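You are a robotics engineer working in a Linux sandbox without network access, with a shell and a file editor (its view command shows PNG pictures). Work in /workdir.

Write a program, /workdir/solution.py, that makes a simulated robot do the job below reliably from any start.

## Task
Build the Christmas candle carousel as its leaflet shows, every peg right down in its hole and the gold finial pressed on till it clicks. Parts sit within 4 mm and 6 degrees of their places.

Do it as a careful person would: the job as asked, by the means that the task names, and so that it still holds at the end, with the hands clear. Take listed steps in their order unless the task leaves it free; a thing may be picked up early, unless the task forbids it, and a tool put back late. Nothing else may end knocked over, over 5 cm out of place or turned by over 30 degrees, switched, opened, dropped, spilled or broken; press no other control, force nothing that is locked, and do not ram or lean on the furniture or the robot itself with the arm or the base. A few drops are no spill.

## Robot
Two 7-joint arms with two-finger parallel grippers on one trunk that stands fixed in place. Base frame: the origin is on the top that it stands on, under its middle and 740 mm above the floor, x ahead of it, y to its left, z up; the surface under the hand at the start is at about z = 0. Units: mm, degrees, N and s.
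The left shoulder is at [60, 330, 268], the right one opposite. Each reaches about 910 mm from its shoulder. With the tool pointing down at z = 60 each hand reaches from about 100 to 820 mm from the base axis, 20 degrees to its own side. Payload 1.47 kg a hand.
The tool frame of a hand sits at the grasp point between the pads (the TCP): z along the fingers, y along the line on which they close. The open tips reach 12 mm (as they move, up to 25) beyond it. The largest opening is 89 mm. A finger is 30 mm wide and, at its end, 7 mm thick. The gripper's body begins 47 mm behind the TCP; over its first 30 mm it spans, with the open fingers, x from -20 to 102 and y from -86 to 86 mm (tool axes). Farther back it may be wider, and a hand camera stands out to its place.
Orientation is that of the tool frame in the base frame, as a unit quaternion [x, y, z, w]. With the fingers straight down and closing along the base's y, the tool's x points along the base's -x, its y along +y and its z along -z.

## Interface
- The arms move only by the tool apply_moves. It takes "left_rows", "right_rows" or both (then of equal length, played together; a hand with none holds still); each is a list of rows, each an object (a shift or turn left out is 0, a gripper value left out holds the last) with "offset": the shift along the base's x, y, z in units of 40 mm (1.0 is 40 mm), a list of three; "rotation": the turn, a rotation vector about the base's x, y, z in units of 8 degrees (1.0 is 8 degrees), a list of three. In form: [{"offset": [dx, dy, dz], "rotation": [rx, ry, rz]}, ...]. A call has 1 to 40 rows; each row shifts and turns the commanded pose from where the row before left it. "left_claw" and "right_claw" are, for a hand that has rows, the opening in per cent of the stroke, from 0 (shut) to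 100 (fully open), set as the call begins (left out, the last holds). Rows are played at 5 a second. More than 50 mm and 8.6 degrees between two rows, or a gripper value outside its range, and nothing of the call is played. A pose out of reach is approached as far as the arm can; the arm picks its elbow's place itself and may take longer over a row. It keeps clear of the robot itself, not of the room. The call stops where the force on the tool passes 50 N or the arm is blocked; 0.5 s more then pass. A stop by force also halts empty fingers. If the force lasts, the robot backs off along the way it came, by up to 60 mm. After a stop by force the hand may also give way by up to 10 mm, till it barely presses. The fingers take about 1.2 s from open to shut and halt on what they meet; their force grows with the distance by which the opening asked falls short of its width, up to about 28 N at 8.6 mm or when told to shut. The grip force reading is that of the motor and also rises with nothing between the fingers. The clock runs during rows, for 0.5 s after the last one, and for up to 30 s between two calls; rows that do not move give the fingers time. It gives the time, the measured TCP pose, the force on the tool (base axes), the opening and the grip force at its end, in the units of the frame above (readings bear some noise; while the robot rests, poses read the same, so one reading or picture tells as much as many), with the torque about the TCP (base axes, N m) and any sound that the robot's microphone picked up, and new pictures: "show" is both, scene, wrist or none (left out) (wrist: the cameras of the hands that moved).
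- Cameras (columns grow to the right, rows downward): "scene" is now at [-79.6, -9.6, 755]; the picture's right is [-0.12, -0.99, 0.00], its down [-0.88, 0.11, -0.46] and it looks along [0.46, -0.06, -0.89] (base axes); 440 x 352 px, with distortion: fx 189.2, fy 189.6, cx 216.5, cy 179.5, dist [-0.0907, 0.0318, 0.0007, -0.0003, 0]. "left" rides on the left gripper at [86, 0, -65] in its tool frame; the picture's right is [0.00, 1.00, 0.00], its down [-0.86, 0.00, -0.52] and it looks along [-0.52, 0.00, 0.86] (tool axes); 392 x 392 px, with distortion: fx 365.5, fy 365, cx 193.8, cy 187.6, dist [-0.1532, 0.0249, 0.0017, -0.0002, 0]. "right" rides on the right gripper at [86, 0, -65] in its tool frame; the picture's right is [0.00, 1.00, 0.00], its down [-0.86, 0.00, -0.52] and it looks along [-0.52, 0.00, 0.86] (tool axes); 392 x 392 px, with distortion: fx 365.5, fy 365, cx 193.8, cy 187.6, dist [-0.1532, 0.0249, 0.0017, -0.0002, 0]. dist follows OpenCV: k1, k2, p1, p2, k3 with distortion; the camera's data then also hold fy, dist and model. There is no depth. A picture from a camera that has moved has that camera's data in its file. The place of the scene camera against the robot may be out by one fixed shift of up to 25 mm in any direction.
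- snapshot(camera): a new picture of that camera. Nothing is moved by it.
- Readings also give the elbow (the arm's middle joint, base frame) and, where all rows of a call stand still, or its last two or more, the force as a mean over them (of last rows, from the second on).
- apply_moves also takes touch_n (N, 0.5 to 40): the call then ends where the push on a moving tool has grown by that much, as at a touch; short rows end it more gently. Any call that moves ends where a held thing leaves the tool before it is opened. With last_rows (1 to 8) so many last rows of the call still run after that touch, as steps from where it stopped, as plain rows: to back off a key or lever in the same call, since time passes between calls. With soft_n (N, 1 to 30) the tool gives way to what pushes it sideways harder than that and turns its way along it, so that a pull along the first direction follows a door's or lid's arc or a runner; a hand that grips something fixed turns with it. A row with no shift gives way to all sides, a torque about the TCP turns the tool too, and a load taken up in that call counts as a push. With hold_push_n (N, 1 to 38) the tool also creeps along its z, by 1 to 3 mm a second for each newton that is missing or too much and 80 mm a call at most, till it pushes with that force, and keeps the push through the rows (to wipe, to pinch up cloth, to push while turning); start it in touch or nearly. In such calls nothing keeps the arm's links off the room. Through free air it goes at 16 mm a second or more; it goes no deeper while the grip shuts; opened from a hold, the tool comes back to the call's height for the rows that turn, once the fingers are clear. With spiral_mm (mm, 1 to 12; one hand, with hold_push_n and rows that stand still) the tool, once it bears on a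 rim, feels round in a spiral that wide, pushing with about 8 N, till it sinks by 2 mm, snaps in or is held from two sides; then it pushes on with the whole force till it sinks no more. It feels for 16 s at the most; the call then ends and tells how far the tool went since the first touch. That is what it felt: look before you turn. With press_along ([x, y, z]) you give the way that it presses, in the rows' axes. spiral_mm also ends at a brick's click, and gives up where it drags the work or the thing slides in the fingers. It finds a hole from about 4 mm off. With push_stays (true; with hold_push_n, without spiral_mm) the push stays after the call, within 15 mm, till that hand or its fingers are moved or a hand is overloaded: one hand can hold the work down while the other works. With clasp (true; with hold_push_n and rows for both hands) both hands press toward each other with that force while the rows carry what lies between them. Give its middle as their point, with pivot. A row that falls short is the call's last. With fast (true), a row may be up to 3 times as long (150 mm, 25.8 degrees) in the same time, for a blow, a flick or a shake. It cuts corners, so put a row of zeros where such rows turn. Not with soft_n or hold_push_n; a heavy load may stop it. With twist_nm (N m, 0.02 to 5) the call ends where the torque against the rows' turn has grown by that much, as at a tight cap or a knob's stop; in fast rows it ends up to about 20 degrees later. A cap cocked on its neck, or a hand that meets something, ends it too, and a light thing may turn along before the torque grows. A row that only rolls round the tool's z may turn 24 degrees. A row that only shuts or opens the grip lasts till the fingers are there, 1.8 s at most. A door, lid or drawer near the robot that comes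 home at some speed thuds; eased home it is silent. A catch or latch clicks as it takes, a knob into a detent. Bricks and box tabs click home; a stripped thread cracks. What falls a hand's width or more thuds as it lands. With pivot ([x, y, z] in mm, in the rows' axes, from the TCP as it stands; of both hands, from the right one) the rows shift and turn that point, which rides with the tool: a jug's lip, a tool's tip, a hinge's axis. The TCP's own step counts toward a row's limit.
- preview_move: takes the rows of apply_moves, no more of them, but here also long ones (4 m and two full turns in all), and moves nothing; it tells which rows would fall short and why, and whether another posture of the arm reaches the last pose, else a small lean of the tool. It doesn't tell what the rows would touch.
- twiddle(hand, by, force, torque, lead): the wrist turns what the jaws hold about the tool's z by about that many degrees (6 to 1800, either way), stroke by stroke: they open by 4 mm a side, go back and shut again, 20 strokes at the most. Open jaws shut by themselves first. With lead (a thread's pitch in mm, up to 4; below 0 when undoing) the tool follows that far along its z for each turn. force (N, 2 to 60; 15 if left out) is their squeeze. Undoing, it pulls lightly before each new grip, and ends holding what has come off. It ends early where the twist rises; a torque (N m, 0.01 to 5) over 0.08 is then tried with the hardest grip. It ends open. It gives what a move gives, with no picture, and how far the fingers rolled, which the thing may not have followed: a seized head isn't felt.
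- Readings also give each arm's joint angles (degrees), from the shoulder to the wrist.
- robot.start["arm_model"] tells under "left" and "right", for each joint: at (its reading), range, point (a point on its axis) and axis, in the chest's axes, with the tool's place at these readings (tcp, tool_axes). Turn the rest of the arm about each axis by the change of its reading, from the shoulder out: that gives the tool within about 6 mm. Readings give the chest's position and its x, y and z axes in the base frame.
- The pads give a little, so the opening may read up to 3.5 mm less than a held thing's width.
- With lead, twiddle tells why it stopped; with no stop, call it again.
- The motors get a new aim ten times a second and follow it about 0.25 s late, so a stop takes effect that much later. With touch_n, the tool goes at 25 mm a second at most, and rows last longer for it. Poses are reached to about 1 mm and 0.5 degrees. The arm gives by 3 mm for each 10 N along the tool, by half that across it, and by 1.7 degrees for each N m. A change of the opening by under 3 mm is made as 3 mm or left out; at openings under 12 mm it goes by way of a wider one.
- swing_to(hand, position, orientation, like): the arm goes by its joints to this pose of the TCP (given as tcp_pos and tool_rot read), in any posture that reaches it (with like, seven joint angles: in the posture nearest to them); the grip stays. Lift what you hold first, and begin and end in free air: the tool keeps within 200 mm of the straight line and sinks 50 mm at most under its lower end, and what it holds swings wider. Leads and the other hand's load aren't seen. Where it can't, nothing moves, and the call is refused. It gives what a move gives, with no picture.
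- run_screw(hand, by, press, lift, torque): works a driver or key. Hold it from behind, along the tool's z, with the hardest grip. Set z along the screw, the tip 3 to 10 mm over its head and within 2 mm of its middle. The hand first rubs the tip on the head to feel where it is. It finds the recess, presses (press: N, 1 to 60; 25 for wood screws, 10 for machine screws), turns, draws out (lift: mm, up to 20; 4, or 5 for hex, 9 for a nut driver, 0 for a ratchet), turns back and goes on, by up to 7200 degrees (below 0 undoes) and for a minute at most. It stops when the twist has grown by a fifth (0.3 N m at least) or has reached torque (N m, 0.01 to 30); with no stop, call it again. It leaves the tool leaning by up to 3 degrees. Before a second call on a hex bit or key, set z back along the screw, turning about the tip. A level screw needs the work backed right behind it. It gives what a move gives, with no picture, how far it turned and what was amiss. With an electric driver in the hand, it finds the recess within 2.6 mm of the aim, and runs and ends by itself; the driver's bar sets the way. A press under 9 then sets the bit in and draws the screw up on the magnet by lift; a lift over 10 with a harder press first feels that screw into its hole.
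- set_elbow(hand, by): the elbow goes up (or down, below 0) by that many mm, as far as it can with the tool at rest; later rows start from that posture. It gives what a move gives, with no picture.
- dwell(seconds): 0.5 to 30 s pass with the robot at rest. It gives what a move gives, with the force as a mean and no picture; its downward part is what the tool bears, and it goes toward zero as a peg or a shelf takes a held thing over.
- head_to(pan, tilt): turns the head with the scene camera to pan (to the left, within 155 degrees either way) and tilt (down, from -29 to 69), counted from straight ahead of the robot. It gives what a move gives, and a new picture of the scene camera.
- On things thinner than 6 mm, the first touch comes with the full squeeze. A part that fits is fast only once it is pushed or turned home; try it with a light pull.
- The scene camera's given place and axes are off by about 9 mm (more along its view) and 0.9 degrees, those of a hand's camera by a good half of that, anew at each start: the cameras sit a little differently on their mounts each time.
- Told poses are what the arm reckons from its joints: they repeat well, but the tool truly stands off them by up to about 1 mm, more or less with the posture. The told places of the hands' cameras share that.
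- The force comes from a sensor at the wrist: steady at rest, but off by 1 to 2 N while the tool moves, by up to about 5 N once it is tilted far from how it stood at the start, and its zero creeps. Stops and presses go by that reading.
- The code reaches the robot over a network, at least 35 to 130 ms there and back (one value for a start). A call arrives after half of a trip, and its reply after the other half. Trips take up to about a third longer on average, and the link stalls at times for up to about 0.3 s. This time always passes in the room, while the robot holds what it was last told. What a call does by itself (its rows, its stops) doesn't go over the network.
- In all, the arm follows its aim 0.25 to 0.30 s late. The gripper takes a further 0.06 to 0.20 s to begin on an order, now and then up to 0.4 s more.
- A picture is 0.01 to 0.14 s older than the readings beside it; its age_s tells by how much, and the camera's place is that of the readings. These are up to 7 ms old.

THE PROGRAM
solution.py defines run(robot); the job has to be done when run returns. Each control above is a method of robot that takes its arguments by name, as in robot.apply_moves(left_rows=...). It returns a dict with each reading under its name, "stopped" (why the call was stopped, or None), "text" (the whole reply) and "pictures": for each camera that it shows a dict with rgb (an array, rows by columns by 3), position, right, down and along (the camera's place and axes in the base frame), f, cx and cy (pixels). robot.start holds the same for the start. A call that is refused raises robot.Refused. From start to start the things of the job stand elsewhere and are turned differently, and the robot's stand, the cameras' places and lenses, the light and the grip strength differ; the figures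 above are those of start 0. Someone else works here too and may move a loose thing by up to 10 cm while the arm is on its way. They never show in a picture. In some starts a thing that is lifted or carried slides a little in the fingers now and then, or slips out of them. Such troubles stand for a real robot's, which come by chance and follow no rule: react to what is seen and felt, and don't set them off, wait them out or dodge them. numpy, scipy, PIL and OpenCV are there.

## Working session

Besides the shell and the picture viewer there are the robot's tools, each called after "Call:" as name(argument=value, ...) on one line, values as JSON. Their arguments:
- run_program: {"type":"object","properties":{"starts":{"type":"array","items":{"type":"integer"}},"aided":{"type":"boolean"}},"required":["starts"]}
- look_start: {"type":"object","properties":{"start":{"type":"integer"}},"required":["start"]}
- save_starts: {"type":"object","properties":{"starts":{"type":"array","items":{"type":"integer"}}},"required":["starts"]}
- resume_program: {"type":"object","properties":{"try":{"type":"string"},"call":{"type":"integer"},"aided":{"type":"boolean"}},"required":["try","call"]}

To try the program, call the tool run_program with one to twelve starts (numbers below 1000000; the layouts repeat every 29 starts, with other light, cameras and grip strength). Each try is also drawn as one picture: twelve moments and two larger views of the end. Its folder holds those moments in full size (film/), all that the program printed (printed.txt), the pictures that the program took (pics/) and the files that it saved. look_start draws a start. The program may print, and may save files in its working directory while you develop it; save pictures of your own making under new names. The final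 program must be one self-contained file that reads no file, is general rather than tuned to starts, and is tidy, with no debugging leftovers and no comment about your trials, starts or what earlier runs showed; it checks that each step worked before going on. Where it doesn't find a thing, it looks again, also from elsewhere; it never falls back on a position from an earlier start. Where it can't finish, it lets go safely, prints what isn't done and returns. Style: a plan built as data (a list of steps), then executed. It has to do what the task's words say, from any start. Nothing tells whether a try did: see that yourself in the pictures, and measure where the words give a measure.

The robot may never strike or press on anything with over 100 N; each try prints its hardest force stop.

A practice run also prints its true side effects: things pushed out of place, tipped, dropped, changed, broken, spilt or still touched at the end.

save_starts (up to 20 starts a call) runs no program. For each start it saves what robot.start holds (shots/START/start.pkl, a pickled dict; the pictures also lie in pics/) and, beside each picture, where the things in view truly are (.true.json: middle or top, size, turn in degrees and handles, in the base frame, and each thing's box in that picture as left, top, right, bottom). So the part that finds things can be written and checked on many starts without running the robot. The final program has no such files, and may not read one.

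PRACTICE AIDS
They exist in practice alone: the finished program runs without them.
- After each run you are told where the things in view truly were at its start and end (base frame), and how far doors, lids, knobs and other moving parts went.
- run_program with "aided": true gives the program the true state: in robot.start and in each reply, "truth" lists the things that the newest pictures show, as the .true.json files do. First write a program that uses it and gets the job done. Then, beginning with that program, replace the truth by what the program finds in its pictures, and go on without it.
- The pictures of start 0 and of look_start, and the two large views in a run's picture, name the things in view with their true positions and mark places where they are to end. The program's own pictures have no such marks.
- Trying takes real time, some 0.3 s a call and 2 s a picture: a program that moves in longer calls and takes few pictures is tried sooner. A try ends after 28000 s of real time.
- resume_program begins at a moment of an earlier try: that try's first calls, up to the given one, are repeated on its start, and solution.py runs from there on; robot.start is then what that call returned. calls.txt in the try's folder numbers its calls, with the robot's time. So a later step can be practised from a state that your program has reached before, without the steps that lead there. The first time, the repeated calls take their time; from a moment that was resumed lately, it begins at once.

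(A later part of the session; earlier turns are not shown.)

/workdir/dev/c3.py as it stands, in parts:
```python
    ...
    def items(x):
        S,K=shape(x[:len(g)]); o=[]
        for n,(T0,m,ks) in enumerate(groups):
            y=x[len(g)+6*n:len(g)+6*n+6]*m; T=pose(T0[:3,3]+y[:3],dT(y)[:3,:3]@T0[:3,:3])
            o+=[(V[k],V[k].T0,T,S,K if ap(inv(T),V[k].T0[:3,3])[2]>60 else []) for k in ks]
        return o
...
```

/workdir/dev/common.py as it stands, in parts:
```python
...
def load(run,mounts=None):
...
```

```bash
cd /workdir; cat src/50_chain.py src/60_arm.py src/65_space.py src/70_grasps.py
```

```text
# ---------------------------------------------------------------- arm kinematics

class Chain:
    """The seven joints of an arm: a ball shoulder, an elbow and a wrist with an offset last axis."""

    def __init__(self, model, chest):
        self.home = np.array(model["at"], float)
        self.low, self.high = np.array(model["range"], float).T
        self.axes = unit(np.array(model["axis"], float))
        self.points = np.array(model["point"], float) + chest
        axes = Rotation.from_matrix(np.array(model["tool_axes"]).T).as_matrix()
        self.tool = pose(np.array(model["tcp"]) + chest, axes)
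        self.cross = np.cross(np.eye(3), self.axes[:, None])
        self.cross_twice = self.cross @ self.cross

    def _joint(self, index, radians):
        sine, cosine = np.sin(radians)[..., None, None], np.cos(radians)[..., None, None]
        change = sine * self.cross[index] + (1 - cosine) * self.cross_twice[index]
        result = np.tile(np.eye(4), np.shape(radians) + (1, 1))
        result[..., :3, :3] += change
        result[..., :3, 3] = -(change @ self.points[index][..., None])[..., 0]
        return result

    def links(self, joints):
        """How each link has moved from the home posture."""
        result = self._joint(slice(None), np.radians(joints - self.home))
        for k in range(1, 7):
            result[..., k, :, :] = result[..., k - 1, :, :] @ result[..., k, :, :]
        return result

    def tool_at(self, joints):
        return self.links(joints)[..., 6, :, :] @ self.tool

    def slack(self, joints):
        """Degrees left to the nearest joint limit."""
        return np.minimum(joints - self.low, self.high - joints).min(-1)

    def follow(self, joints, poses):
        """The postures in which the arm passes these poses with the least joint motion, or None."""
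        path = []
        for target in poses:
            before = joints
            for _ in range(8):
                links = self.links(joints)
                tool = links[6] @ self.tool
                change = target[:3, :3] @ tool[:3, :3].T
                twist = (change - change.T)[[2, 0, 1], [1, 2, 0]] / 2
                error = np.r_[(target[:3, 3] - tool[:3, 3]) / 300, twist]
                if norm(error) < 0.004:
                    break
                axes = np.einsum("kij,kj->ki", links[:, :3, :3], self.axes)
                points = np.einsum("kij,kj->ki", links[:, :3, :3], self.points) + links[:, :3, 3]
                jacobian = np.c_[np.cross(axes, tool[:3, 3] - points) / 300, axes].T
                gram = jacobian @ jacobian.T + 1e-4 * np.eye(6)
                joints = joints + np.degrees(jacobian.T @ np.linalg.solve(gram, error))
            else:
                return None
            if np.abs(joints - before).max() > 40:
                return None
            path.append(joints)

    def postures(self, target):
        """Postures that reach the pose, spread over the elbow's freedom."""
        shoulder, elbow, wrist = self.points[[0, 3, 4]]
        last = np.radians(np.arange(self.low[6], self.high[6], 2.0) - self.home[6])
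        rest = target @ inv(self.tool) @ self._joint(6, -last)
        reach = norm(rest[:, :3, :3] @ wrist + rest[:, :3, 3] - shoulder, axis=1)
        fore, upper = wrist - elbow, shoulder - elbow
        cosine = (fore @ fore + upper @ upper - reach ** 2) / (2 * norm(fore) * norm(upper))
        folded = self._angle(3, fore, upper)
        with np.errstate(invalid="ignore"):
            bend = folded - np.sign(folded) * np.arccos(cosine)
            undone = self._joint(3, -bend)
            seen = np.einsum("nji,nj->ni", rest[:, :3, :3], shoulder - rest[:, :3, 3]) - wrist
            found = []
            for fifth, sixth in self._two_angles(4, seen, undone[:, :3, :3] @ shoulder + undone[:, :3, 3] - wrist):
                ball = (rest @ self._joint(5, -sixth) @ self._joint(4, -fifth) @ undone)[:, :3, :3]
                for first, second in self._two_angles(0, self.axes[2], ball @ self.axes[2]):
                    roll = (self._joint(1, -second) @ self._joint(0, -first))[:, :3, :3] @ ball
                    third = self._angle(2, self.axes[1], roll @ self.axes[1])
                    found.append(np.c_[first, second, third, bend, fifth, sixth, last])
        found = wrap(np.degrees(np.vstack(found)) + self.home)
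        found = found[np.isfinite(found).all(1)]
        return found[self.slack(found) > 0]

    def _angle(self, index, start, end):
        """The turn about a joint's axis that takes start towards end."""
        axis = self.axes[index]
        return np.arctan2(np.cross(start, end) @ axis, (start * end).sum(-1) - (start @ axis) * (end @ axis))

    def _two_angles(self, index, start, end):
        """Both pairs of turns about two joints at right angles that take start to end."""
        outer, inner = self.axes[index], self.axes[index + 1]
        start, end = np.broadcast_arrays(unit(start), unit(end))
        a, b = (end @ outer)[:, None], (start @ inner)[:, None]
        for sign in (1, -1):
            middle = a * outer + b * inner + sign * np.sqrt(1 - a * a - b * b) * np.cross(outer, inner)
            yield self._angle(index, middle, end), self._angle(index + 1, start, middle)


# ---------------------------------------------------------------- an arm

class Trouble(Exception):
    """Something went otherwise than planned; the step may be tried anew."""


class Lost(Trouble):
    """What the hand held has left it."""


# Balls that cover the links: link, place from the shoulder with all joints at zero, and radius.
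BALLS = np.array(sorted({(link, x, side * y, z, radius) for side in (-1, 1) for link, x, y, z, radius in [
    (0, 0, 0, 0, 62), (1, 0, 48, 0, 58), (1, 0, 36, 90, 62), (1, 0, 0, 170, 60), (2, 20, 0, 235, 58),
    (3, 52, 0, 293, 58), (3, 52, 48, 293, 54), (3, 15, 44, 365, 56), (3, -25, 25, 435, 56), (4, -25, 0, 500, 50),
    (4, -25, 0, 565, 62), (5, -25, 0, 635, 78), (5, -101, 0, 625, 50), (5, -101, 0, 690, 50), (6, -101, 0, 745, 50)]}))
LINK, RADIUS = BALLS[:, 0], BALLS[:, 4]


class Arm:
    """One arm with its gripper and camera. The readings are shared with the other arm."""

    def __init__(self, robot, readings, hand):
        self.robot, self.readings, self.hand = robot, readings, hand
        self.chain = Chain(readings["arm_model"][hand], np.array(readings["chest position"]))
        self.shoulder = self.chain.points[0]
        upright = inv(self.chain.links(np.zeros(7))[LINK])
        self.ball_places = upright @ np.c_[BALLS[:, 1:4] + self.shoulder, np.ones(len(BALLS))][:, :, None]
        self.rest = shift(260, 490 * SIDE[hand], 440) @ turn("z", 40 * SIDE[hand] + 90) @ DOWN
        self.mount, self.tint = np.eye(4), None
        self.held = self.grip = None

    @property
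    def tool(self):
        axes = Rotation.from_quat(self.readings[f"{self.hand}_tool_rot"]).as_matrix()
        return pose(self.readings[f"{self.hand}_tcp_pos"], axes)

    @property
    def joints(self):
        return np.array(self.readings[f"{self.hand}_joint angles"], float)

    @property
    def opening(self):
        return float(np.clip(self.readings[f"{self.hand}_gripper_width"], 0, STROKE))

    @property
    def force(self):
        return np.array(self.readings[f"{self.hand}_force"], float)

    def balls(self, postures):
        return (self.chain.links(postures)[..., LINK, :, :] @ self.ball_places)[..., :3, 0]

    def call(self, control, **arguments):
        try:
            reply = getattr(self.robot, control)(**arguments)
        except self.robot.Refused as refusal:
            raise Trouble(f"{control} was refused: {refusal}") from refusal
        self.readings.update(reply)
        if self.held:
            self.held.pose = self.tool @ self.grip
            if self.opening < 2 or "left the tool" in (reply["stopped"] or ""):
                raise Lost(f"the {self.held.shape.name} slipped out of the {self.hand} hand")
        return reply

    def play(self, steps, opening=None, **options):
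        """Plays shifts and turns, each as one row."""
        options[f"{self.hand}_rows"] = [
            {"offset": (step[:3] / 40).tolist(), "rotation": (step[3:] / 8).tolist()} for step in np.array(steps, float)]
        if opening is not None:
            options[f"{self.hand}_claw"] = float(np.clip(100 * opening / STROKE, 0, 100))
        reply = self.call("apply_moves", **options)
        if reply["stopped"] and not ("touch_n" in options and "as much as was asked" in reply["stopped"]):
            raise Trouble(f"the {self.hand} arm {reply['stopped']}")
        return reply

    def glide(self, target, step=40.0, **options):
        """Goes straight to the pose, by so many mm a row. Tells whether a touch ended the move."""
        poses = [self.tool] + line(self.tool, target, step, min(8.0, step))
        steps = [np.r_[(end - start)[:3, 3], rotvec(end @ inv(start))] for start, end in zip(poses, poses[1:])]
        if any(self.play(steps[k:k + 40], **options)["stopped"] for k in range(0, len(steps), 40)):
            return True
        distance, angle = apart(self.tool, target)
        if distance > 15 or angle > 6:
            raise Trouble(f"the {self.hand} arm fell short by {distance:.0f} mm and {angle:.0f} degrees")
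        return False

    def settle(self, target, within=0.3):
        """Corrects the last fraction of a mm. Each correction rides on a hop, as the arm ignores tiny moves."""
        hop = np.array([0, 0, 2.6, 0, 0, 0])
        for _ in range(6):
            miss = np.r_[(target - self.tool)[:3, 3], rotvec(target @ inv(self.tool))]
            foot = (target - self.tool) @ (self.grip if self.held else np.eye(4))[:, 3]
            if norm(foot[:2]) < within and abs(foot[2]) < 1 and norm(miss[3:]) < 0.6:
                return
            self.play([miss + hop, -hop])

    def swing(self, posture):
        """Goes to a posture by the joints, in stages that are short enough to keep to the planned way."""
        stages = int(np.ceil((np.abs(posture - self.joints) / (60, 60, 80, 80, 100, 80, 170)).max()))
        for stage in np.linspace(self.joints, posture, stages + 1)[1:]:
            tool = self.chain.tool_at(stage)
            reply = self.call("swing_to", hand=self.hand, position=tool[:3, 3].tolist(), like=stage.tolist(),
                              orientation=Rotation.from_matrix(tool[:3, :3]).as_quat().tolist())
            if reply["stopped"]:
                raise Trouble(f"the {self.hand} arm {reply['stopped']}")

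    def set_opening(self, opening):
        if abs(opening - self.opening) > 1.5:
            self.play([np.zeros(6)], opening)

    def let_go(self, clearance):
        thing, self.held = self.held, None
        self.set_opening(min(STROKE, self.opening + 2 * clearance))
        return thing

    def look(self, other):
        picture = self.play([np.zeros(6)], show="wrist")["pictures"][self.hand]
        in_front = [Thing(fingers(round(self.opening)), self.tool), Thing(gripper(round(other.opening)), other.tool)]
        view = View(picture, self.mount, in_front, self.tint)
        self.tint = view.tint
        return view


# ---------------------------------------------------------------- free room and ways through it

class Space:
    """The room that one arm has among the things, with the other arm in a given posture."""

    def __init__(self, arm, things, other, other_posture):
        self.arm, self.chain = arm, arm.chain
        self.things = things + [Thing(gripper(round(other.opening)), other.chain.tool_at(other_posture))]
        self.points = np.vstack([thing.cloud for thing in self.things])
        self.tree = cKDTree(self.points)
        self.other_balls = other.balls(other_posture)

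    def gap(self, points, enough=40.0):
        """How near the points come to the things."""
        return min(enough, self.tree.query(points, distance_upper_bound=enough)[0].min())

    def box_gaps(self, tool, boxes, enough=25.0):
        """How near each box of the tool comes to the things and the mat."""
        local = moved(inv(tool), self.points)
        local = local[((local > boxes[:, 0].min(0) - enough) & (local < boxes[:, 1].max(0) + enough)).all(1)]
        corners = moved(tool, box_corners(boxes))
        depths = corners[:, 2].copy()
        for thing in self.things:
            if norm(corners - thing.centre, axis=1).min() < thing.shape.radius:
                inside = thing.shape.solids[0].depth_of(moved(inv(thing.pose), corners))
                depths = np.where(inside < 3, np.minimum(inside, depths), depths)
        return np.minimum(box_distance(boxes, local).min(1, initial=enough), depths.reshape(-1, 8).min(1))

    def arm_gaps(self, postures):
        """For each posture, the room that the links have to spare."""
        balls, tools = self.arm.balls(postures), inv(self.chain.tool_at(postures))
        outer, wrist, trunk = LINK >= 2, LINK >= 5, LINK <= 1
        things = np.minimum(self.tree.query(balls[:, outer], distance_upper_bound=140)[0], balls[:, outer, 2] - 30)
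        other = norm(balls[:, :, None] - self.other_balls, axis=-1) - RADIUS[:, None] - RADIUS
        own = norm(balls[:, wrist, None] - balls[:, None, trunk], axis=-1) - RADIUS[wrist, None] - RADIUS[trunk]
        around = np.concatenate([balls[:, LINK <= 2], np.broadcast_to(self.other_balls, balls.shape)], axis=1)
        local = np.einsum("nij,nkj->nki", tools[:, :3, :3], around) + tools[:, None, :3, 3]
        hand = box_distance(gripper_boxes(0, 60), local.reshape(-1, 3)).min(0).reshape(around.shape[:2])
        return np.min([(things - RADIUS[outer]).min(1) - 15, other.min((1, 2)) - 20, own.min((1, 2)),
                       (hand - np.r_[RADIUS[LINK <= 2], RADIUS + 10]).min(1) - 15], axis=0)

    def followed(self, posture, stops):
        """The postures in which the arm goes straight from stop to stop, or None where it can't."""
        stops = [self.chain.tool_at(posture), *stops]
        path = self.chain.follow(posture, [step for leg in zip(stops, stops[1:]) for step in line(*leg, 25.0)])
        if path is not None and self.chain.slack(path).min() > min(4, self.chain.slack(posture) - 1):
            if self.arm_gaps(path).min() > min(0, self.arm_gaps(posture[None])[0] - 1):
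                return path
        return None

    def strain(self, postures):
        """How awkward the postures are: a low elbow, joints near their ends, a straight or flipped wrist."""
        elbows = self.arm.balls(postures)[:, LINK == 3, 2].mean(1)
        ends = np.maximum(0, 30 - self.chain.slack(postures)) / 15
        return -elbows / 100 + ends + np.maximum(0, 35 - postures[:, 5]) / 25 + (postures[:, 2] / 90) ** 2

    def postures(self, stops, count=1):
        """Easy postures at the first stop from which the arm can go on through the others."""
        found = self.chain.postures(stops[0])
        found = found[self.chain.slack(found) > 7]
        if len(found):
            gaps = self.arm_gaps(found)
            cost = self.strain(found) + np.abs(found - self.arm.joints).max(1) / 250 - np.minimum(gaps, 30) / 30
            found = found[gaps > 0][np.argsort(cost[gaps > 0])]
        good = []
        for _ in range(count + 3):
            if len(found) and len(good) < count:
                if len(stops) == 1 or self.followed(found[0], stops[1:]) is not None:
                    good.append(found[0])
                found = found[np.abs(found - found[0]).max(1) > 25]
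        return good

    def carries(self, path, margin, floor=0.0):
        """Whether the hand and its load keep the margin from all things, and above the floor, along the postures."""
        cloud = gripper(round(self.arm.opening)).cloud
        if self.arm.held:
            load = self.arm.held.shape.cloud
            cloud = np.vstack([cloud, moved(self.arm.grip, load[::1 + len(load) // 400])])
        points = np.array([moved(tool, cloud) for tool in self.chain.tool_at(path)])
        lowest = points[..., 2].min(1)
        return lowest.min() > min(floor, lowest[0] - 5, lowest[-1] - 5) and self.gap(points, margin) >= margin

    def exits(self, posture):
        """Postures in free air that a straight move reaches from this one, the lowest first."""
        tool, found = self.chain.tool_at(posture), []
        away = unit((tool[:3, 3] - self.arm.shoulder) * (1, 1, 0))
        for distance in (0, 40, 90, 150, 220, 300, 380):
            for direction in (UP, UP + 0.6 * away, UP - 0.6 * away, -tool[:3, 2], away) if distance else (UP,):
                path = self.followed(posture, [shift(*distance * unit(direction)) @ tool])
                if path is not None and self.carries(path[-1:], 28) and self.carries(path, 3):
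                    found.append((distance, path[-1]))
                    break
        return found

    def route(self, stops):
        """A way to the first stop, as a list of poses to glide to and postures to swing to; or None."""
        here = self.arm.joints
        distance, angle = apart(self.arm.tool, stops[0])
        path = self.followed(here, stops[:1]) if angle < 100 else None
        if path is not None and (len(stops) == 1 or self.followed(path[-1], stops[1:]) is not None):
            easy = self.chain.slack(path[-1]) > 15 and path[-1, 5] > 15 and abs(path[-1, 2]) < 90
            if (easy or distance < 80) and self.carries(path, min(20.0, 2 + distance / 8 + angle / 3), 75):
                return [stops[0]]
        starts = self.exits(here)
        for posture in self.postures(stops, 3):
            pairs = sorted(product(starts, self.exits(posture)), key=lambda pair: pair[0][0] + pair[1][0])
            for (rise, start), (_, end) in pairs:
                path = np.linspace(start, end, int(np.abs(end - start).max() / 2.5) + 2)
                if self.arm_gaps(path).min() > -5 and self.carries(path, 22, 75):
                    return [self.chain.tool_at(start)] * (rise > 0) + [end, stops[0]]
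        return None

    def travel(self, stops):
        """Takes the arm to the first stop. Tells whether there was a way."""
        legs = self.route(stops)
        for leg in legs or ():
            if leg.ndim == 1:
                self.arm.swing(leg)
            elif max(apart(self.arm.tool, leg)) > 2:
                self.arm.glide(leg)
        return legs is not None


def camera_pose(point, distance, heading, pitch):
    """A camera that looks at the point along a heading, pitched so far from straight down."""
    return shift(*point) @ turn("z", heading) @ turn("y", -pitch) @ DOWN @ turn("z", 90) @ shift(z=-distance)


# ---------------------------------------------------------------- grasps

BACK_OFF, LIFT = 65.0, 45.0

# Width between the pads, and the height on the upright part that they reach down to.
UPRIGHT_GRIPS = {TURNTABLE: (26, 15), TREE: (28, 14.5), TOADSTOOL: (29.6, 21.5), PILLAR: (17.3, 102), CANDLE: (14, 41),
                 CROWN: (30, 12.5), SPINDLE: (12, 129), HUB: (58, 4), FINIAL: (22, 15)}
# Heights on the axis of a lying part at which slanted pads may begin.
SLANTED_GRIPS = {TREE: (18, 20.5), TOADSTOOL: (24, 28), PILLAR: (113,), CANDLE: (52,), SPINDLE: (134,), FINIAL: (17.5,)}


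@dataclass(eq=False)
class Grasp:
    """The tool's pose in the part's frame, and the opening when it is shut."""
    frame: np.ndarray
    width: float
    cost: float


def grasp_by_corner(at, width, lean, corner, cost):
    """The grasp that leans about the y axis of a frame and has the pads' lower corner at this x and z."""
    side = 1 if lean >= 0 else -1
    frame = at @ shift(side * corner[0], 0, corner[1]) @ turn("y", lean) @ DOWN @ shift(16 * side, 0, -fingertip(width))
    return Grasp(frame, width, cost)


def grasps_from_above(at, width, floor, leans, cost=0.0):
    for lean, shallower in product(leans, (0, 2.5)):
        across = np.interp(abs(lean), (0, 15, 30, 60, 90), (16, 11, 7, 0, -5))
        yield grasp_by_corner(at, width, lean, (across, floor + shallower), cost + abs(lean) / 20 + shallower)


def slanted_grasps(shape):
    width = UPRIGHT_GRIPS[shape][0]
    for lean, start, spare in product((-55, -45, -35, 35, 45, 55), SLANTED_GRIPS[shape], (1.3, 2.7, 4.2, 6)):
        beyond, slant = width / 2 - spare, np.radians(abs(lean))
        if beyond > 3.5:
            lower = 32 - beyond / np.cos(slant)
            corner = lower * np.cos(slant), start - lower * np.sin(slant)
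            yield grasp_by_corner(np.eye(4), width, lean, corner, spare / 2 + start - SLANTED_GRIPS[shape][0])


@lru_cache(maxsize=None)
def grasps(shape, lying, turning):
    """The grasps for a part that stands or lies; for turning it over there are more."""
    if shape is VANE:
        found = [grasp for x in (15, 9) for grasp in grasps_from_above(shift(x), 12, 1.5, range(-30, 31, 15), 3 - x / 5)]
        if turning:
            for roll in (-90, 90):
                found += grasps_from_above(shift(22, 0, 6.6) @ turn("x", roll), 13.2, -4, range(-30, 31, 15))
            found += grasps_from_above(turn("x", 180) @ turn("z", 90), 8, 2, range(-90, 91, 15))
    elif lying and shape in SLANTED_GRIPS:
        found = list(slanted_grasps(shape))
        if turning:
            width = UPRIGHT_GRIPS[shape][0]
            found += grasps_from_above(shift(z=SLANTED_GRIPS[shape][0] + 4) @ turn("y", 90), width, -width / 4, (0,))
    else:
        found = list(grasps_from_above(np.eye(4), *UPRIGHT_GRIPS[shape], range(-45, 46, 15)))
    found = [grasp for grasp in found if box_distance(
        gripper_boxes(grasp.width, grasp.width + 8), moved(inv(grasp.frame), shape.cloud)).min() > -0.7]
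    spins = (0, 180) if shape is VANE else range(0, 360, 15)
    return [Grasp(turn("z", spin) @ grasp.frame, grasp.width, grasp.cost) for grasp in found for spin in spins]


@dataclass(eq=False)
class Transfer:
    """How a hand takes a thing and where it sets it. The fingers open by so much a side at either end."""
    arm: Arm
    thing: Thing
    grasp: Grasp
    goal: int
    take_clearance: float
    leave_clearance: float
    short: float
    cost: float


def awkwardness(arm, tools, width):
    """A quick cost for tool poses, endless where they lean too far or reach into the mat."""
    tilt = np.degrees(np.arccos(np.clip(-tools[..., 2, 2], -1, 1)))
    reach = norm((tools[..., :3, 3] - 240 * tools[..., :3, 2] - arm.shoulder)[..., :2], axis=-1)
    lowest = (tools[..., 2, :3] @ box_corners(gripper_boxes(width, width + 6)).T).min(-1) + tools[..., 2, 3]
    return np.where((tilt < 64) & (lowest > 1) & (reach < 730), (tilt / 35) ** 2 + ((reach - 400) / 220) ** 2, np.inf)


def finger_room(space, tool, width, clearances):
    """How far the fingers can open there with the way back free, and a cost for the tightness; or None."""
    best = None
    for clearance in clearances:
        boxes = gripper_boxes(width, min(STROKE, width + 2 * clearance))
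        boxes[:, 0, 2] -= BACK_OFF
        gaps = space.box_gaps(tool, boxes)
        tips, body = gaps[:4].min(), gaps[4:].min()
        if tips < 0.9 or body < 3:
            break
        cost = 0.3 * max(0, 5 - tips) + 0.2 * max(0, 16 - body) + 0.25 * (clearances[-1] - clearance)
        best = min(best or (cost, clearance), (cost, clearance))
    return best


def room_to_take(space, thing, grasp):
    tool = thing.pose @ grasp.frame
    room = finger_room(space, tool, grasp.width, (2.5, 5, 9))
    shut = gripper_boxes(grasp.width, grasp.width)
    if room and all(space.box_gaps(shift(z=z) @ tool, shut).min() > 1 for z in (LIFT / 2, LIFT)):
        if space.postures([tool @ shift(z=-BACK_OFF), tool, shift(z=LIFT) @ tool]):
            return room
    return None


def room_to_leave(space, tool, width, above, shorts):
    """As finger_room, and how far short of the goal the thing has to be let go."""
    for short in shorts:
        at = shift(z=short) @ tool
        room = finger_room(space, at, width, (2.5, 5))
        if room:
            free = all(space.box_gaps(shift(z=z) @ tool, gripper_boxes(width, width)).min() > 2 for z in (20, above))
            if free and space.postures([shift(z=above) @ tool, at, at @ shift(z=-BACK_OFF)]):
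                return room[0] + 0.6 * short, room[1], short
            break
    return None


def best_transfer(space, thing, choice, goals, above, shorts=(0,), tried=(), limit=np.inf):
    """The best way for the space's arm to bring the thing to one of the goals, each a cost and a pose; or None."""
    arm, frames = space.arm, np.array([grasp.frame for grasp in choice])
    takes, leaves = thing.pose @ frames, np.array([goal for _, goal in goals]) @ frames[:, None]
    costs = np.add.outer([grasp.cost + 3 * tried.count((arm, grasp)) for grasp in choice], [cost for cost, _ in goals])
    costs = costs + 0.1 * (3 - (takes[:, None, :3, :3] * leaves[..., :3, :3]).sum((2, 3)))
    for width in {grasp.width for grasp in choice}:
        rows = np.array([grasp.width == width for grasp in choice])
        costs[rows] += awkwardness(arm, takes[rows], width)[:, None] + awkwardness(arm, leaves[rows], width)
    taking, leaving, best = {}, {}, None
    for row, column in zip(*np.unravel_index(np.argsort(costs, axis=None), costs.shape)):
        effort = len(taking) + len(leaving)
        if costs[row, column] + effort / 40 * (best is not None) >= limit or effort > 900:
            break
        grasp, key = choice[row], (leaves[row, column] * (20, 20, 20, 1)).round().astype(int).tobytes()
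        if row not in taking and leaving.get(key, True):
            taking[row] = room_to_take(space, thing, grasp)
        if key not in leaving and taking.get(row):
            leaving[key] = room_to_leave(space, leaves[row, column], grasp.width, above, shorts)
        if taking.get(row) and leaving.get(key):
            cost = costs[row, column] + taking[row][0] + leaving[key][0]
            if cost < limit:
                limit, best = cost, Transfer(arm, thing, grasp, column, taking[row][1], *leaving[key][1:], cost)
    return best
```

```bash
cd /workdir; cat dev/common.py dev/d1.py; cat dev/lib0.py; ls dev runs; cat dev/mont.py
```

```text
import pickle,time,glob,sys,json,os
sys.path.insert(0,'/workdir/dev')
from mont import mont
for _f in sorted(glob.glob('/workdir/src/*.py')): exec(compile(open(_f).read(),_f,'exec'))
np.set_printoptions(precision=2,suppress=True,linewidth=170)
def toolpose(read,h): return pose(read[h+'_tcp_pos'],Rotation.from_quat(read[h+'_tool_rot']).as_matrix())
def load(run,mounts=None):
    P=pickle.load(open(f'/workdir/runs/{run}/pics.pkl','rb')); V={}
    if mounts is None:
        cal=pickle.load(open('/workdir/tmp/cal0.pkl','rb')); mounts={h:motion(cal[h[0].upper()]) for h in HANDS}; mounts['scene']=np.eye(4)
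    for k,p in P.items():
        h=p.get('hand') or ('right' if k.startswith(('baseR','cr','rack')) else 'left')
        v=View(p,mounts[h]); v.hand=h; v.read=p.get('read')
        if h!='scene':
            v.tool=toolpose(v.read,h) if v.read else v.told@inv(CAMERA)
            v.in_front=[Thing(fingers(round(v.read[h+'_gripper_width']) if v.read else 89),v.tool)]
        V[k]=v
    return V,mounts
def draw(v,things,size=400,crop=True,others=(),gamma=.8,pad=10):
    uv=[v.pixels(outline(v,t.shape,t.pose,[o for o in list(others)+list(things) if o is not t])[0]) for t in things]
    al=np.vstack(uv+[np.zeros((0,2))])
    if crop and len(al): lo,hi=al.min(0),al.max(0); c=(lo+hi)/2; h=(hi-lo).max()/2+pad
    else: c=v.middle; h=v.size.max()/2-14
    sc=size/2/h*(1 if v.size[0]!=v.size[1] else -1)
    A=np.array([[sc,0,size/2-sc*c[0]],[0,sc,size/2-sc*c[1]]])
    im=(255*(cv2.warpAffine(v.image,A,(size,size),flags=cv2.INTER_CUBIC).clip(0,255)/255)**gamma).astype(np.uint8)
    for u,col in zip(uv,[(0,255,255),(255,0,255),(0,255,0),(80,120,255)]*20):
        for p in u@A[:,:2].T+A[:,2]: cv2.circle(im,(int(p[0]*16),int(p[1]*16)),12,col,-1,cv2.LINE_AA,4)
    return im
def show(ims,cols=4,labels=None,out='/workdir/tmp/a.png'): mont(ims,out,cols,1,labels)
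def desc(T): return np.r_[T[:3,3],Rotation.from_matrix(T[:3,:3]).as_euler('ZYX',degrees=True)].round(1)
NAMES={'carousel base':BASE,'round turntable':TURNTABLE,'toadstool':TOADSTOOL,'fir tree':TREE,'turned pillar':PILLAR,'candle':CANDLE,'three-cornered crown':CROWN,'long spindle':SPINDLE,'fan hub':HUB,'fan vane':VANE}
def truth(start):
    T={}
    for f in glob.glob(f'/workdir/shots/{start}/pics/*.true.json'):
        for t in json.load(open(f))['things']: T[(t['name'],tuple(t['centre']))]=t
    out=[]
    for t in T.values():
        s=NAMES.get(t['name'])
        if s and t['tilt']<3: out.append(Thing(s,shift(*t['centre'])@turn('z',t['yaw'])@shift(*-s.centre)))
    return out
def fit(S,P,vs,spread,others=(),hinge=None): return fitted(Thing(S,P),vs,spread,others,hinge)
def sup(v,S,F,o=()): return edge_support(v,Thing(S,F),o)[0]
from common import *
import common

S=pickle.load(open('/workdir/tmp/surv.pkl','rb')); ims=[]
for st in map(int,sys.argv[1:]):
    M,_=S[st]; V,_=load(f'008_start{st}',M); vs=[v for k,v in V.items() if k[0] in 'LR' and k[1]=='s']
    for v in V.values():
        if v.hand!='scene': v.tint=mat_tint(V[v.hand[0].upper()+'s2'])
    known=[]; within=lambda p:True
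    def add(f,t0): known.extend(f); print(st,[(t.shape.name,round(float(t.merit),2)) for t in f],round(time.time()-t0,1),end=' ')
    for sh,n in ((BASE,1),(STAND,1),(RACK,1),(LEAFLET,1),(TURNTABLE,1),(CROWN,1),(HUB,1),(TOADSTOOL,1),(TREE,2),(FINIAL,1),(VANE,6)):
        t0=time.time(); n-=sum(t.shape is sh for t in known)
        if sh in(STAND,RACK): f=holder_with_contents(sh,vs,known,within)
        else: f=best_of(candidates(sh,vs,known,6+5*n,within,[t for t in known if t.shape is RACK and sh is VANE]),vs,known,n)
        add(f,t0)
        if sh is BASE: by=f[0].pose[1,3]; within=lambda p:-60<p[0]<700 and -560<p[1]-by<620
    print(); ims+=[draw(V[k],known,380,crop=False) for k in('Ls1','Ls3','Rs2','Rs3')]
show(ims,4)
import numpy as np, cv2, pickle, time, json
from scipy.spatial.transform import Rotation as Rot
DOWN=np.array([[-1.,0,0],[0,1,0],[0,0,-1]])
def rz(a): return Rot.from_euler('z',a,degrees=True).as_matrix()
def ry(a): return Rot.from_euler('y',a,degrees=True).as_matrix()
def rx(a): return Rot.from_euler('x',a,degrees=True).as_matrix()
class Cam:
    def __init__(s,p):
        s.rgb=p.get('rgb'); s.o=np.array(p['position'],float)
        s.R=np.array([p['right'],p['down'],p['along']],float)
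        s.K=np.array([[p['f'],0,p['cx']],[0,p['fy'],p['cy']],[0,0,1.]]); s.d=np.array(p['dist'],float)
    def rays(s,uv):
        n=cv2.undistortPointsIter(np.array(uv,float).reshape(-1,1,2),s.K,s.d,None,None,(3,30,1e-8)).reshape(-1,2)
        return np.c_[n,np.ones(len(n))]@s.R
    def ground(s,uv,z=0):
        r=s.rays(uv); return s.o+r*((z-s.o[2])/r[:,2])[:,None]
    def proj(s,P):
        c=(np.array(P,float).reshape(-1,3)-s.o)@s.R.T
        x,y=c[:,0]/c[:,2],c[:,1]/c[:,2]; r=x*x+y*y; k1,k2,p1,p2,k3=s.d
        f=1+k1*r+k2*r*r+k3*r**3
        return np.c_[(x*f+2*p1*x*y+p2*(r+2*x*x))*s.K[0,0]+s.K[0,2],(y*f+p1*(r+2*y*y)+2*p2*x*y)*s.K[1,1]+s.K[1,2]]
def tri(cams,uvs):
    A=np.zeros((3,3));b=np.zeros(3)
    for c,uv in zip(cams,uvs):
        r=c.rays([uv])[0]; r/=np.linalg.norm(r); M=np.eye(3)-np.outer(r,r); A+=M; b+=M@c.o
    return np.linalg.solve(A,b)
CAMP=np.array([86.,0,-65]); CAMA=np.array([-0.5155,0,0.857])
class Bot:
    def __init__(s,robot):
        s.r=robot; s.last=robot.start; s.n=0; s.pics={}
    def pose(s,h): return np.array(s.last[h+'_tcp_pos']),Rot.from_quat(s.last[h+'_tool_rot']).as_matrix()
    def rows(s,h,p,R,step=40,ang=8):
        p0,R0=s.pose(h); d=np.array(p)-p0; w=np.degrees(Rot.from_matrix(R@R0.T).as_rotvec())
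        n=int(max(1,np.ceil(np.linalg.norm(d)/step),np.ceil(np.linalg.norm(w)/ang)))
        return [dict(offset=(d/n/40).tolist(),rotation=(w/n/8).tolist()) for _ in range(n)]
    def go(s,h,p,R=None,claw=None,step=40,**k):
        if R is None: R=s.pose(h)[1]
        a={h+'_rows':s.rows(h,p,R,step)}
        if claw is not None: a[h+'_claw']=claw
        s.last=s.r.apply_moves(**a,**k)
        q,Q=s.pose(h); e=np.linalg.norm(q-p); ea=np.degrees(Rot.from_matrix(R@Q.T).magnitude())
        if s.last['stopped'] or e>2 or ea>1: print('go',h,np.round(p),'err',round(e,1),round(ea,1),s.last['stopped'])
        return s.last
    def snap(s,h,name):
        r=s.r.snapshot(camera=h); s.pics[name]=dict(r['pictures'][h],truth=r.get('truth'),hand=h,read={k:v for k,v in s.last.items() if k not in('pictures','truth','arm_model')}); return r
    def view(s,h,name,target,dist,yaw=0,pitch=0):
        """pitch: camera's angle from straight down"""
        R=rz(yaw)@ry(-(pitch-31))@DOWN
        p=np.array(target)-R@CAMA*dist-R@CAMP
        s.go(h,p,R); s.snap(h,name)
    def grip(s,h,c,n=1):
        s.last=s.r.apply_moves(**{h+'_rows':[{}]*n,h+'_claw':c}); return s.last[h+'_gripper_width']
    def swing(s,h,p,R,**k):
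        s.last=s.r.swing_to(hand=h,position=list(map(float,p)),orientation=Rot.from_matrix(R).as_quat().tolist(),**k)
    def save(s): pickle.dump(s.pics,open('pics.pkl','wb'))
dev:
c1.py
c2.py
c3.py
c4.py
c5.py
c6.py
common.py
d1.py
d2.py
e1.py
e2.py
e3.py
e4.py
e5.py
e6.py
e7.py
fit0.py
k1.py
k2.py
k3.py
k4.py
lib0.py
mont.py
s1.py
shapefit.py
v1.py
v2.py
v3.py
v4.py
v5.py
v6.py
v7.py
v8.py
v9.py

runs:
002_start0
003_start0
004_start0
005_start0
006_start0
007_start0
008_start0
008_start15
008_start6
008_start9
009_start0
010_start0
import sys,pickle,cv2,numpy as np
def mont(ims,out,cols=4,sc=1.25,labels=None):
    o=[]
    for i,im in enumerate(ims):
        im=cv2.resize(np.ascontiguousarray(im[:,:,::-1]),None,fx=sc,fy=sc,interpolation=cv2.INTER_CUBIC)
        if labels: cv2.putText(im,str(labels[i]),(4,18),0,.6,(0,255,255),1)
        o.append(im)
    while len(o)%cols: o.append(np.zeros_like(o[0]))
    cv2.imwrite(out,np.vstack([np.hstack(o[i:i+cols]) for i in range(0,len(o),cols)]))
if __name__=='__main__':
    P=pickle.load(open(sys.argv[1]+'/pics.pkl','rb')); ks=sys.argv[4:]
    mont([P[k]['rgb'][::-1,::-1] for k in ks],'tmp/a.png',int(sys.argv[2]),float(sys.argv[3]),ks)
```

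```bash
cd /workdir/dev; time python3 d1.py 9 15 2>&1 | tail -70
```

```text
9 [('base', 0.77)] 4.6 9 [('stand', 0.73), ('pillar', 0.75), ('pillar', 0.75), ('pillar', 0.73), ('spindle', 0.68), ('candle', 0.63), ('candle', 0.6), ('candle', 0.59)] 6.4 9 [('vane rack', 0.85), ('vane', 0.84), ('vane', 0.83), ('vane', 0.82)] 5.4 9 [('leaflet', 0.69)] 1.5 9 [('turntable', 0.89)] 3.8 9 [('crown', 0.74)] 2.4 9 [('hub', 0.87)] 0.9 9 [('toadstool', 0.64)] 1.1 9 [('fir tree', 0.91), ('fir tree', 0.71)] 2.5 9 [('finial', 0.63)] 1.2 9 [('vane', 0.96), ('vane', 0.92), ('vane', 0.88)] 11.3 
15 [('base', 0.82)] 5.0 15 [('stand', 0.76), ('pillar', 0.85), ('pillar', 0.85), ('pillar', 0.84), ('spindle', 0.8), ('candle', 0.74), ('candle', 0.67), ('candle', 0.66)] 6.4 15 [('vane rack', 0.83), ('vane', 0.86), ('vane', 0.84), ('vane', 0.84)] 7.0 15 [('leaflet', 0.75)] 1.7 15 [('turntable', 0.85)] 2.6 15 [('crown', 0.83)] 1.1 15 [('hub', 0.78)] 1.2 15 [('toadstool', 0.82)] 1.0 15 [('fir tree', 0.77), ('fir tree', 0.72)] 3.3 15 [('finial', 0.64)] 1.8 15 [('vane', 0.89), ('vane', 0.87), ('vane', 0.87)] 11.6 
real	1m26.023s
user	1m41.555s
sys	0m0.372s
```

View /workdir/start0/pics/000_scene.png

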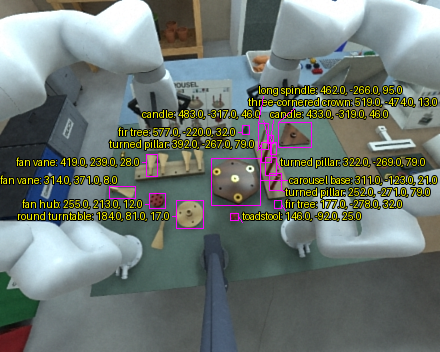

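View /workdir/tmp/a.png

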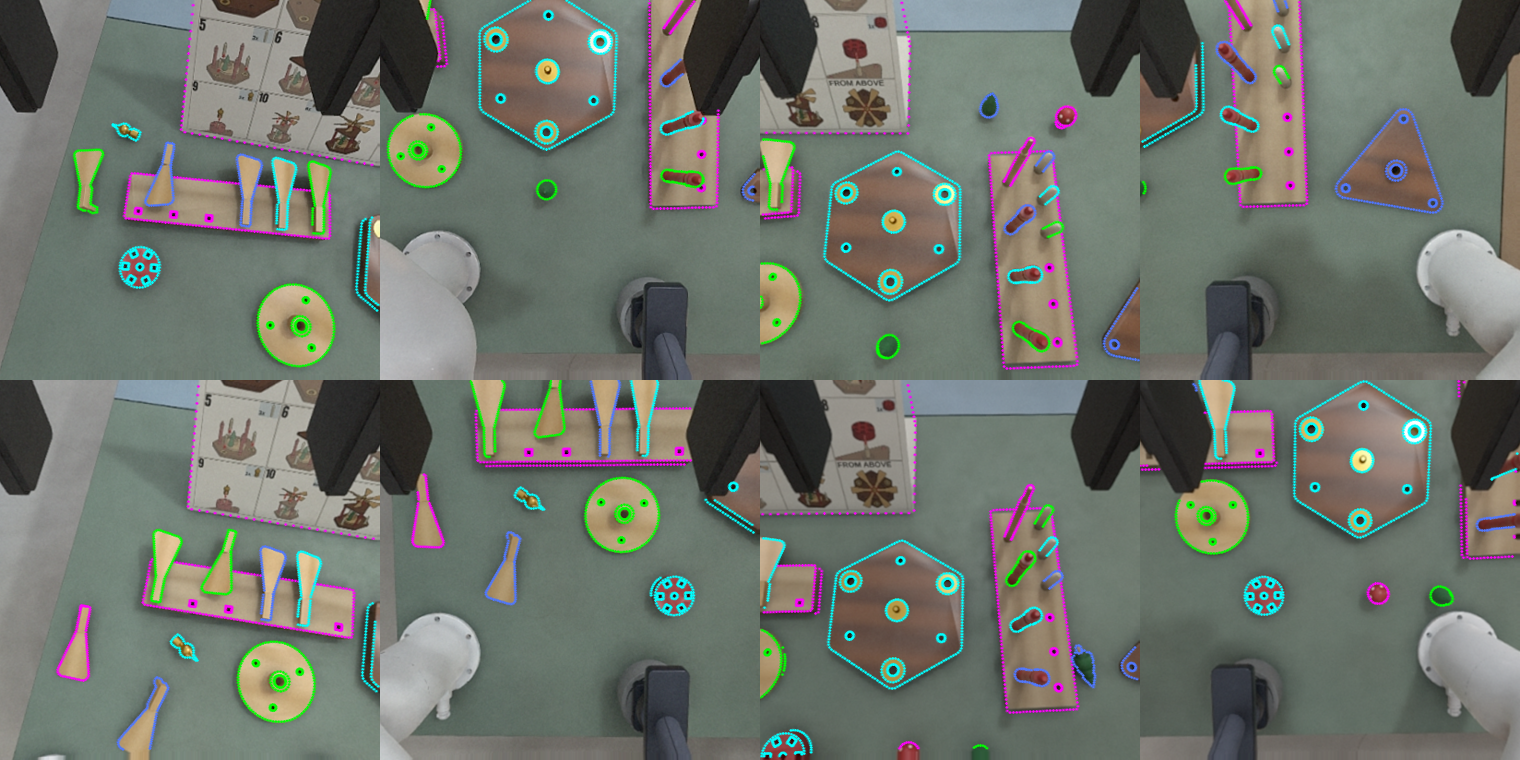

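```bash
cd /workdir; cat dev/e5.py; cat dev/c6.py; cat runs/009_start0/calls.txt | head -30; cat runs/009_start0/printed.txt | head -40; ls runs/009_start0 runs/009_start0/film; python3 -c "
import pickle
s=pickle.load(open('shots/0/start.pkl','rb')); print({k:(v if k not in('pictures','arm_model','text') else '...') for k,v in s.items()})"
```

```text
def best(c,T,q0):
    Q=c.postures(T); Q=Q[(c.slack(Q)>8)&(Q[:,5]>0)&(np.abs(Q[:,2])<100)]
    if not len(Q): return None
    L=c.links(Q); e=L[:,3,:3,:3]@c.points[3]+L[:,3,:3,3]
    return Q[np.argmin(-e[:,2]/100+((Q[:,[0,2,4,6]]/175)**4).sum(1)+np.abs(Q-q0).max(1)/200)]
def run(robot):
    b=Bot(robot); np.set_printoptions(precision=1,suppress=True,linewidth=160)
    C={h:Chain(robot.start['arm_model'][h],np.array(robot.start['chest position'])) for h in HANDS}
    def J(h): return np.array(b.last[h+'_joint angles'])
    def sw(h,p,R,q=None):
        q=best(C[h],pose(p,R),J(h)) if q is None else q
        if q is None: print('no ik',p); return
        try: b.swing(h,p,R,like=list(map(float,q)))
        except robot.Refused as e: print('refused',e); return
        if b.last['stopped']: print(b.last['stopped'])
        return True
    def view(h,n,tg,d,yaw,pit):
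        R=rz(yaw)@ry(-(pit-31))@DOWN
        if sw(h,np.array(tg)-R@CAMA*d-R@CAMP,R): b.snap(h,n)
    park=lambda h:sw(h,[290,470*SIDE[h],430],rz(30*SIDE[h])@DOWN)
    B=np.array(robot.start['truth'][0]['centre']); by=B[1]
    for h in HANDS:
        p=b.pose(h)[0]; b.go(h,[min(p[0],380),p[1],420],DOWN)
    for h in sorted(HANDS,key=lambda h:-b.pose(h)[0][1]*SIDE[h]): park(h)
    r=robot.head_to(pan=0,tilt=64); b.pics['scene']=dict(r['pictures']['scene'],hand='scene',read={k:v for k,v in r.items() if k not in('pictures','truth')})
    for h in HANDS:
        s=SIDE[h]; H=h[0].upper()
        view(h,H+'s0',[190,570*s,0],520,40*s,8)
        view(h,H+'s1',[420,by+(380 if s>0 else -330),0],540,10*s,15)
        view(h,H+'s2',[420,by+(110 if s>0 else -80),0],540,0,15)
        view(h,H+'s3',[190,130*s,0],520,0,-5)
        for i,(yaw,z) in enumerate(((-20,250),(70,250),(160,250))):
            if sw(h,[B[0],B[1],z+10],rz(yaw*s)@DOWN): b.snap(h,f'{H}c{i}')
        view(h,H+'c3',B,420,60*s,31)
        park(h)
    if by==-123:
        for h in HANDS:
            o=OTHER[h]; s=SIDE[h]
            for n,q in (('a',[90,0,0,25,0,30,0]),('b',[0,0,0,25,0,30,0])):
                T=C[h].tool_at(np.array(q,float)); sw(h,T[:3,3],T[:3,:3],q)
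                view(o,f'arm{h}{n}',[60,330*s,520],950,97*s,90)
            park(o); park(h)
    b.save()
from fit0 import *
import glob
V=load(glob.glob('runs/008*start0')[0][5:])
XZ=lambda y:pose([60,y,268],np.array([[1,0,0],[0,0,-1],[0,1,0.]]))
row([grid(V[f'arm{h}{n}'],XZ(y),(-200,200,-280,760),.9,50,1) for h,y in(('left',330),('right',-330)) for n in 'ab'])
1 1.2 s apply_moves
2 2.5 s apply_moves
3 5.1 s swing_to
4 6.9 s swing_to
5 8.6 s apply_moves
6 8.8 s snapshot
7 10.4 s apply_moves
8 11.9 s apply_moves
9 12.1 s snapshot
10 13.5 s apply_moves
11 15.4 s apply_moves
12 17.3 s swing_to
13 19.1 s apply_moves
14 20.0 s apply_moves
15 20.1 s snapshot
16 23.1 s apply_moves
17 25.8 s apply_moves
18 25.9 s snapshot
19 28.0 s apply_moves
20 29.1 s apply_moves
21 29.2 s snapshot
22 30.9 s apply_moves
23 33.0 s swing_to
24 35.8 s swing_to
25 37.5 s apply_moves
26 37.6 s snapshot
27 40.1 s apply_moves
28 41.5 s apply_moves
29 41.6 s snapshot
30 43.1 s apply_moves
tt (0, 0)
   w 26.0
   hover [-0.6  0.1 17.8] F [-0.1, 0.2, -0.6] None {}
   touch [-0.3 -0.3  0.1] F [-0.1, 0.1, 0.4] stopped in row 12 (left hand): the force on the tool changed by as much as was asked; the commanded pose now lies on the row's line, as far along as the tool got {}
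   press [ 1.5 -1.1 -4.6] F [-2.4, 6.8, 17.5] None {}
time: 25.8
left_tcp_pos: [311.1, -123.0, 67.4]
left_tool_rot: [0.164, 0.986, -0.003, 0.003]
left_force: [-2.4, 6.8, 17.5]
left_mean force: [-2.98, 6.68, 15.96]
left_torque: [0.17, 0.07, -0.01]
left_gripper_width: 26.0
left_finger_force: 28.2
left_joint angles: [27.6, 26.2, 35.2, 116.6, -21.9, 43.1, -122.6]
left_elbow: [194.9, 224.9, 512.0]
right_tcp_pos: [290.0, -469.2, 430.2]
right_tool_rot: [0.257, 0.966, 0.0, -0.002]
right_force: [0.0, 0.2, -0.2]
right_mean force: [-0.07, 0.11, -0.19]
right_torque: [-0.02, 0.0, -0.01]
right_gripper_width: 88.8
right_finger_force: 0.1
right_joint angles: [30.3, -47.5, -30.1, 113.1, -23.0, 109.0, -149.1]
right_elbow: [-86.9, -445.9, 499.1]
left joints allow a turn about the tool's z of: [80.0, -350.0]
chest position: [0.0, 0.0, 267.9]
chest axes: [[1.0, 0.0, 0.0002], [0.0, 1.0, -0.0001], [-0.0002, 0.0001, 1.0]]
head pan, tilt: [-6.9, 62.7]
go left [ 311. -123.  137.] err 9.7 0.3 None
tree0 (0, 0)
   w 27.6
   hover [ 0.2 -0.3 17.4] F [-0.3, 0.0, 0.0] None {}
   touch [ 0.5 -0.  16.5] F [0.1, -0.3, 0.3] stopped in row 4 (right hand): the force on the tool changed by as much as was asked; the commanded pose now lies on the row's line, as far along as the tool got {}
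   press [ 2.8  2.2 15.6] F [-3.3, -0.3, 20.8] None {}
   spiral [3.9 7.7 9.9] F [-1.1, -4.2, 9.3] None {}
time: 70.5
left_tcp_pos: [289.8, 470.1, 429.8]
left_tool_rot: [-0.256, 0.967, 0.002, 0.0]
left_force: [0.1, 0.2, -0.4]
left_mean force: [0.16, 0.2, -0.25]
runs/009_start0:
calls.txt
film
film.png
pics
pics.pkl
printed.txt
solution.py

runs/009_start0/film:
00_0s.png
01_23s.png
02_47s.png
03_86s.png
04_111s.png
05_154s.png
06_193s.png
07_256s.png
08_330s.png
09_422s.png
10_526s.png
11_625s.png
{'stopped': None, 'text': '...', 'time': 0.0, 'left_tcp_pos': [377.4, 103.8, 329.4], 'left_tool_rot': [0.0, 1.0, 0.0, 0.0], 'left_force': [0.0, 0.0, 0.0], 'left_torque': [0.0, 0.0, 0.0], 'left_gripper_width': 88.8, 'left_finger_force': 0.1, 'left_joint angles': [44.0, -17.5, -7.3, 117.9, -2.2, 79.4, -142.5], 'left_elbow': [37.0, 360.9, 563.1], 'right_tcp_pos': [401.4, -229.3, 320.7], 'right_tool_rot': [0.0, 1.0, 0.0, 0.0], 'right_force': [0.0, 0.0, 0.0], 'right_torque': [0.0, 0.0, 0.0], 'right_gripper_width': 88.8, 'right_finger_force': 0.1, 'right_joint angles': [76.8, -37.6, -44.1, 123.6, -25.2, 85.7, -138.8], 'right_elbow': [61.0, -483.0, 523.1], 'chest position': [0.0, 0.0, 267.9], 'chest axes': [[1.0, -0.0002, 0.0], [0.0002, 1.0, 0.0], [0.0, 0.0, 1.0]], 'head pan, tilt': [-6.9, 62.7], 'pictures': '...', 'arm_model': '...'}
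```

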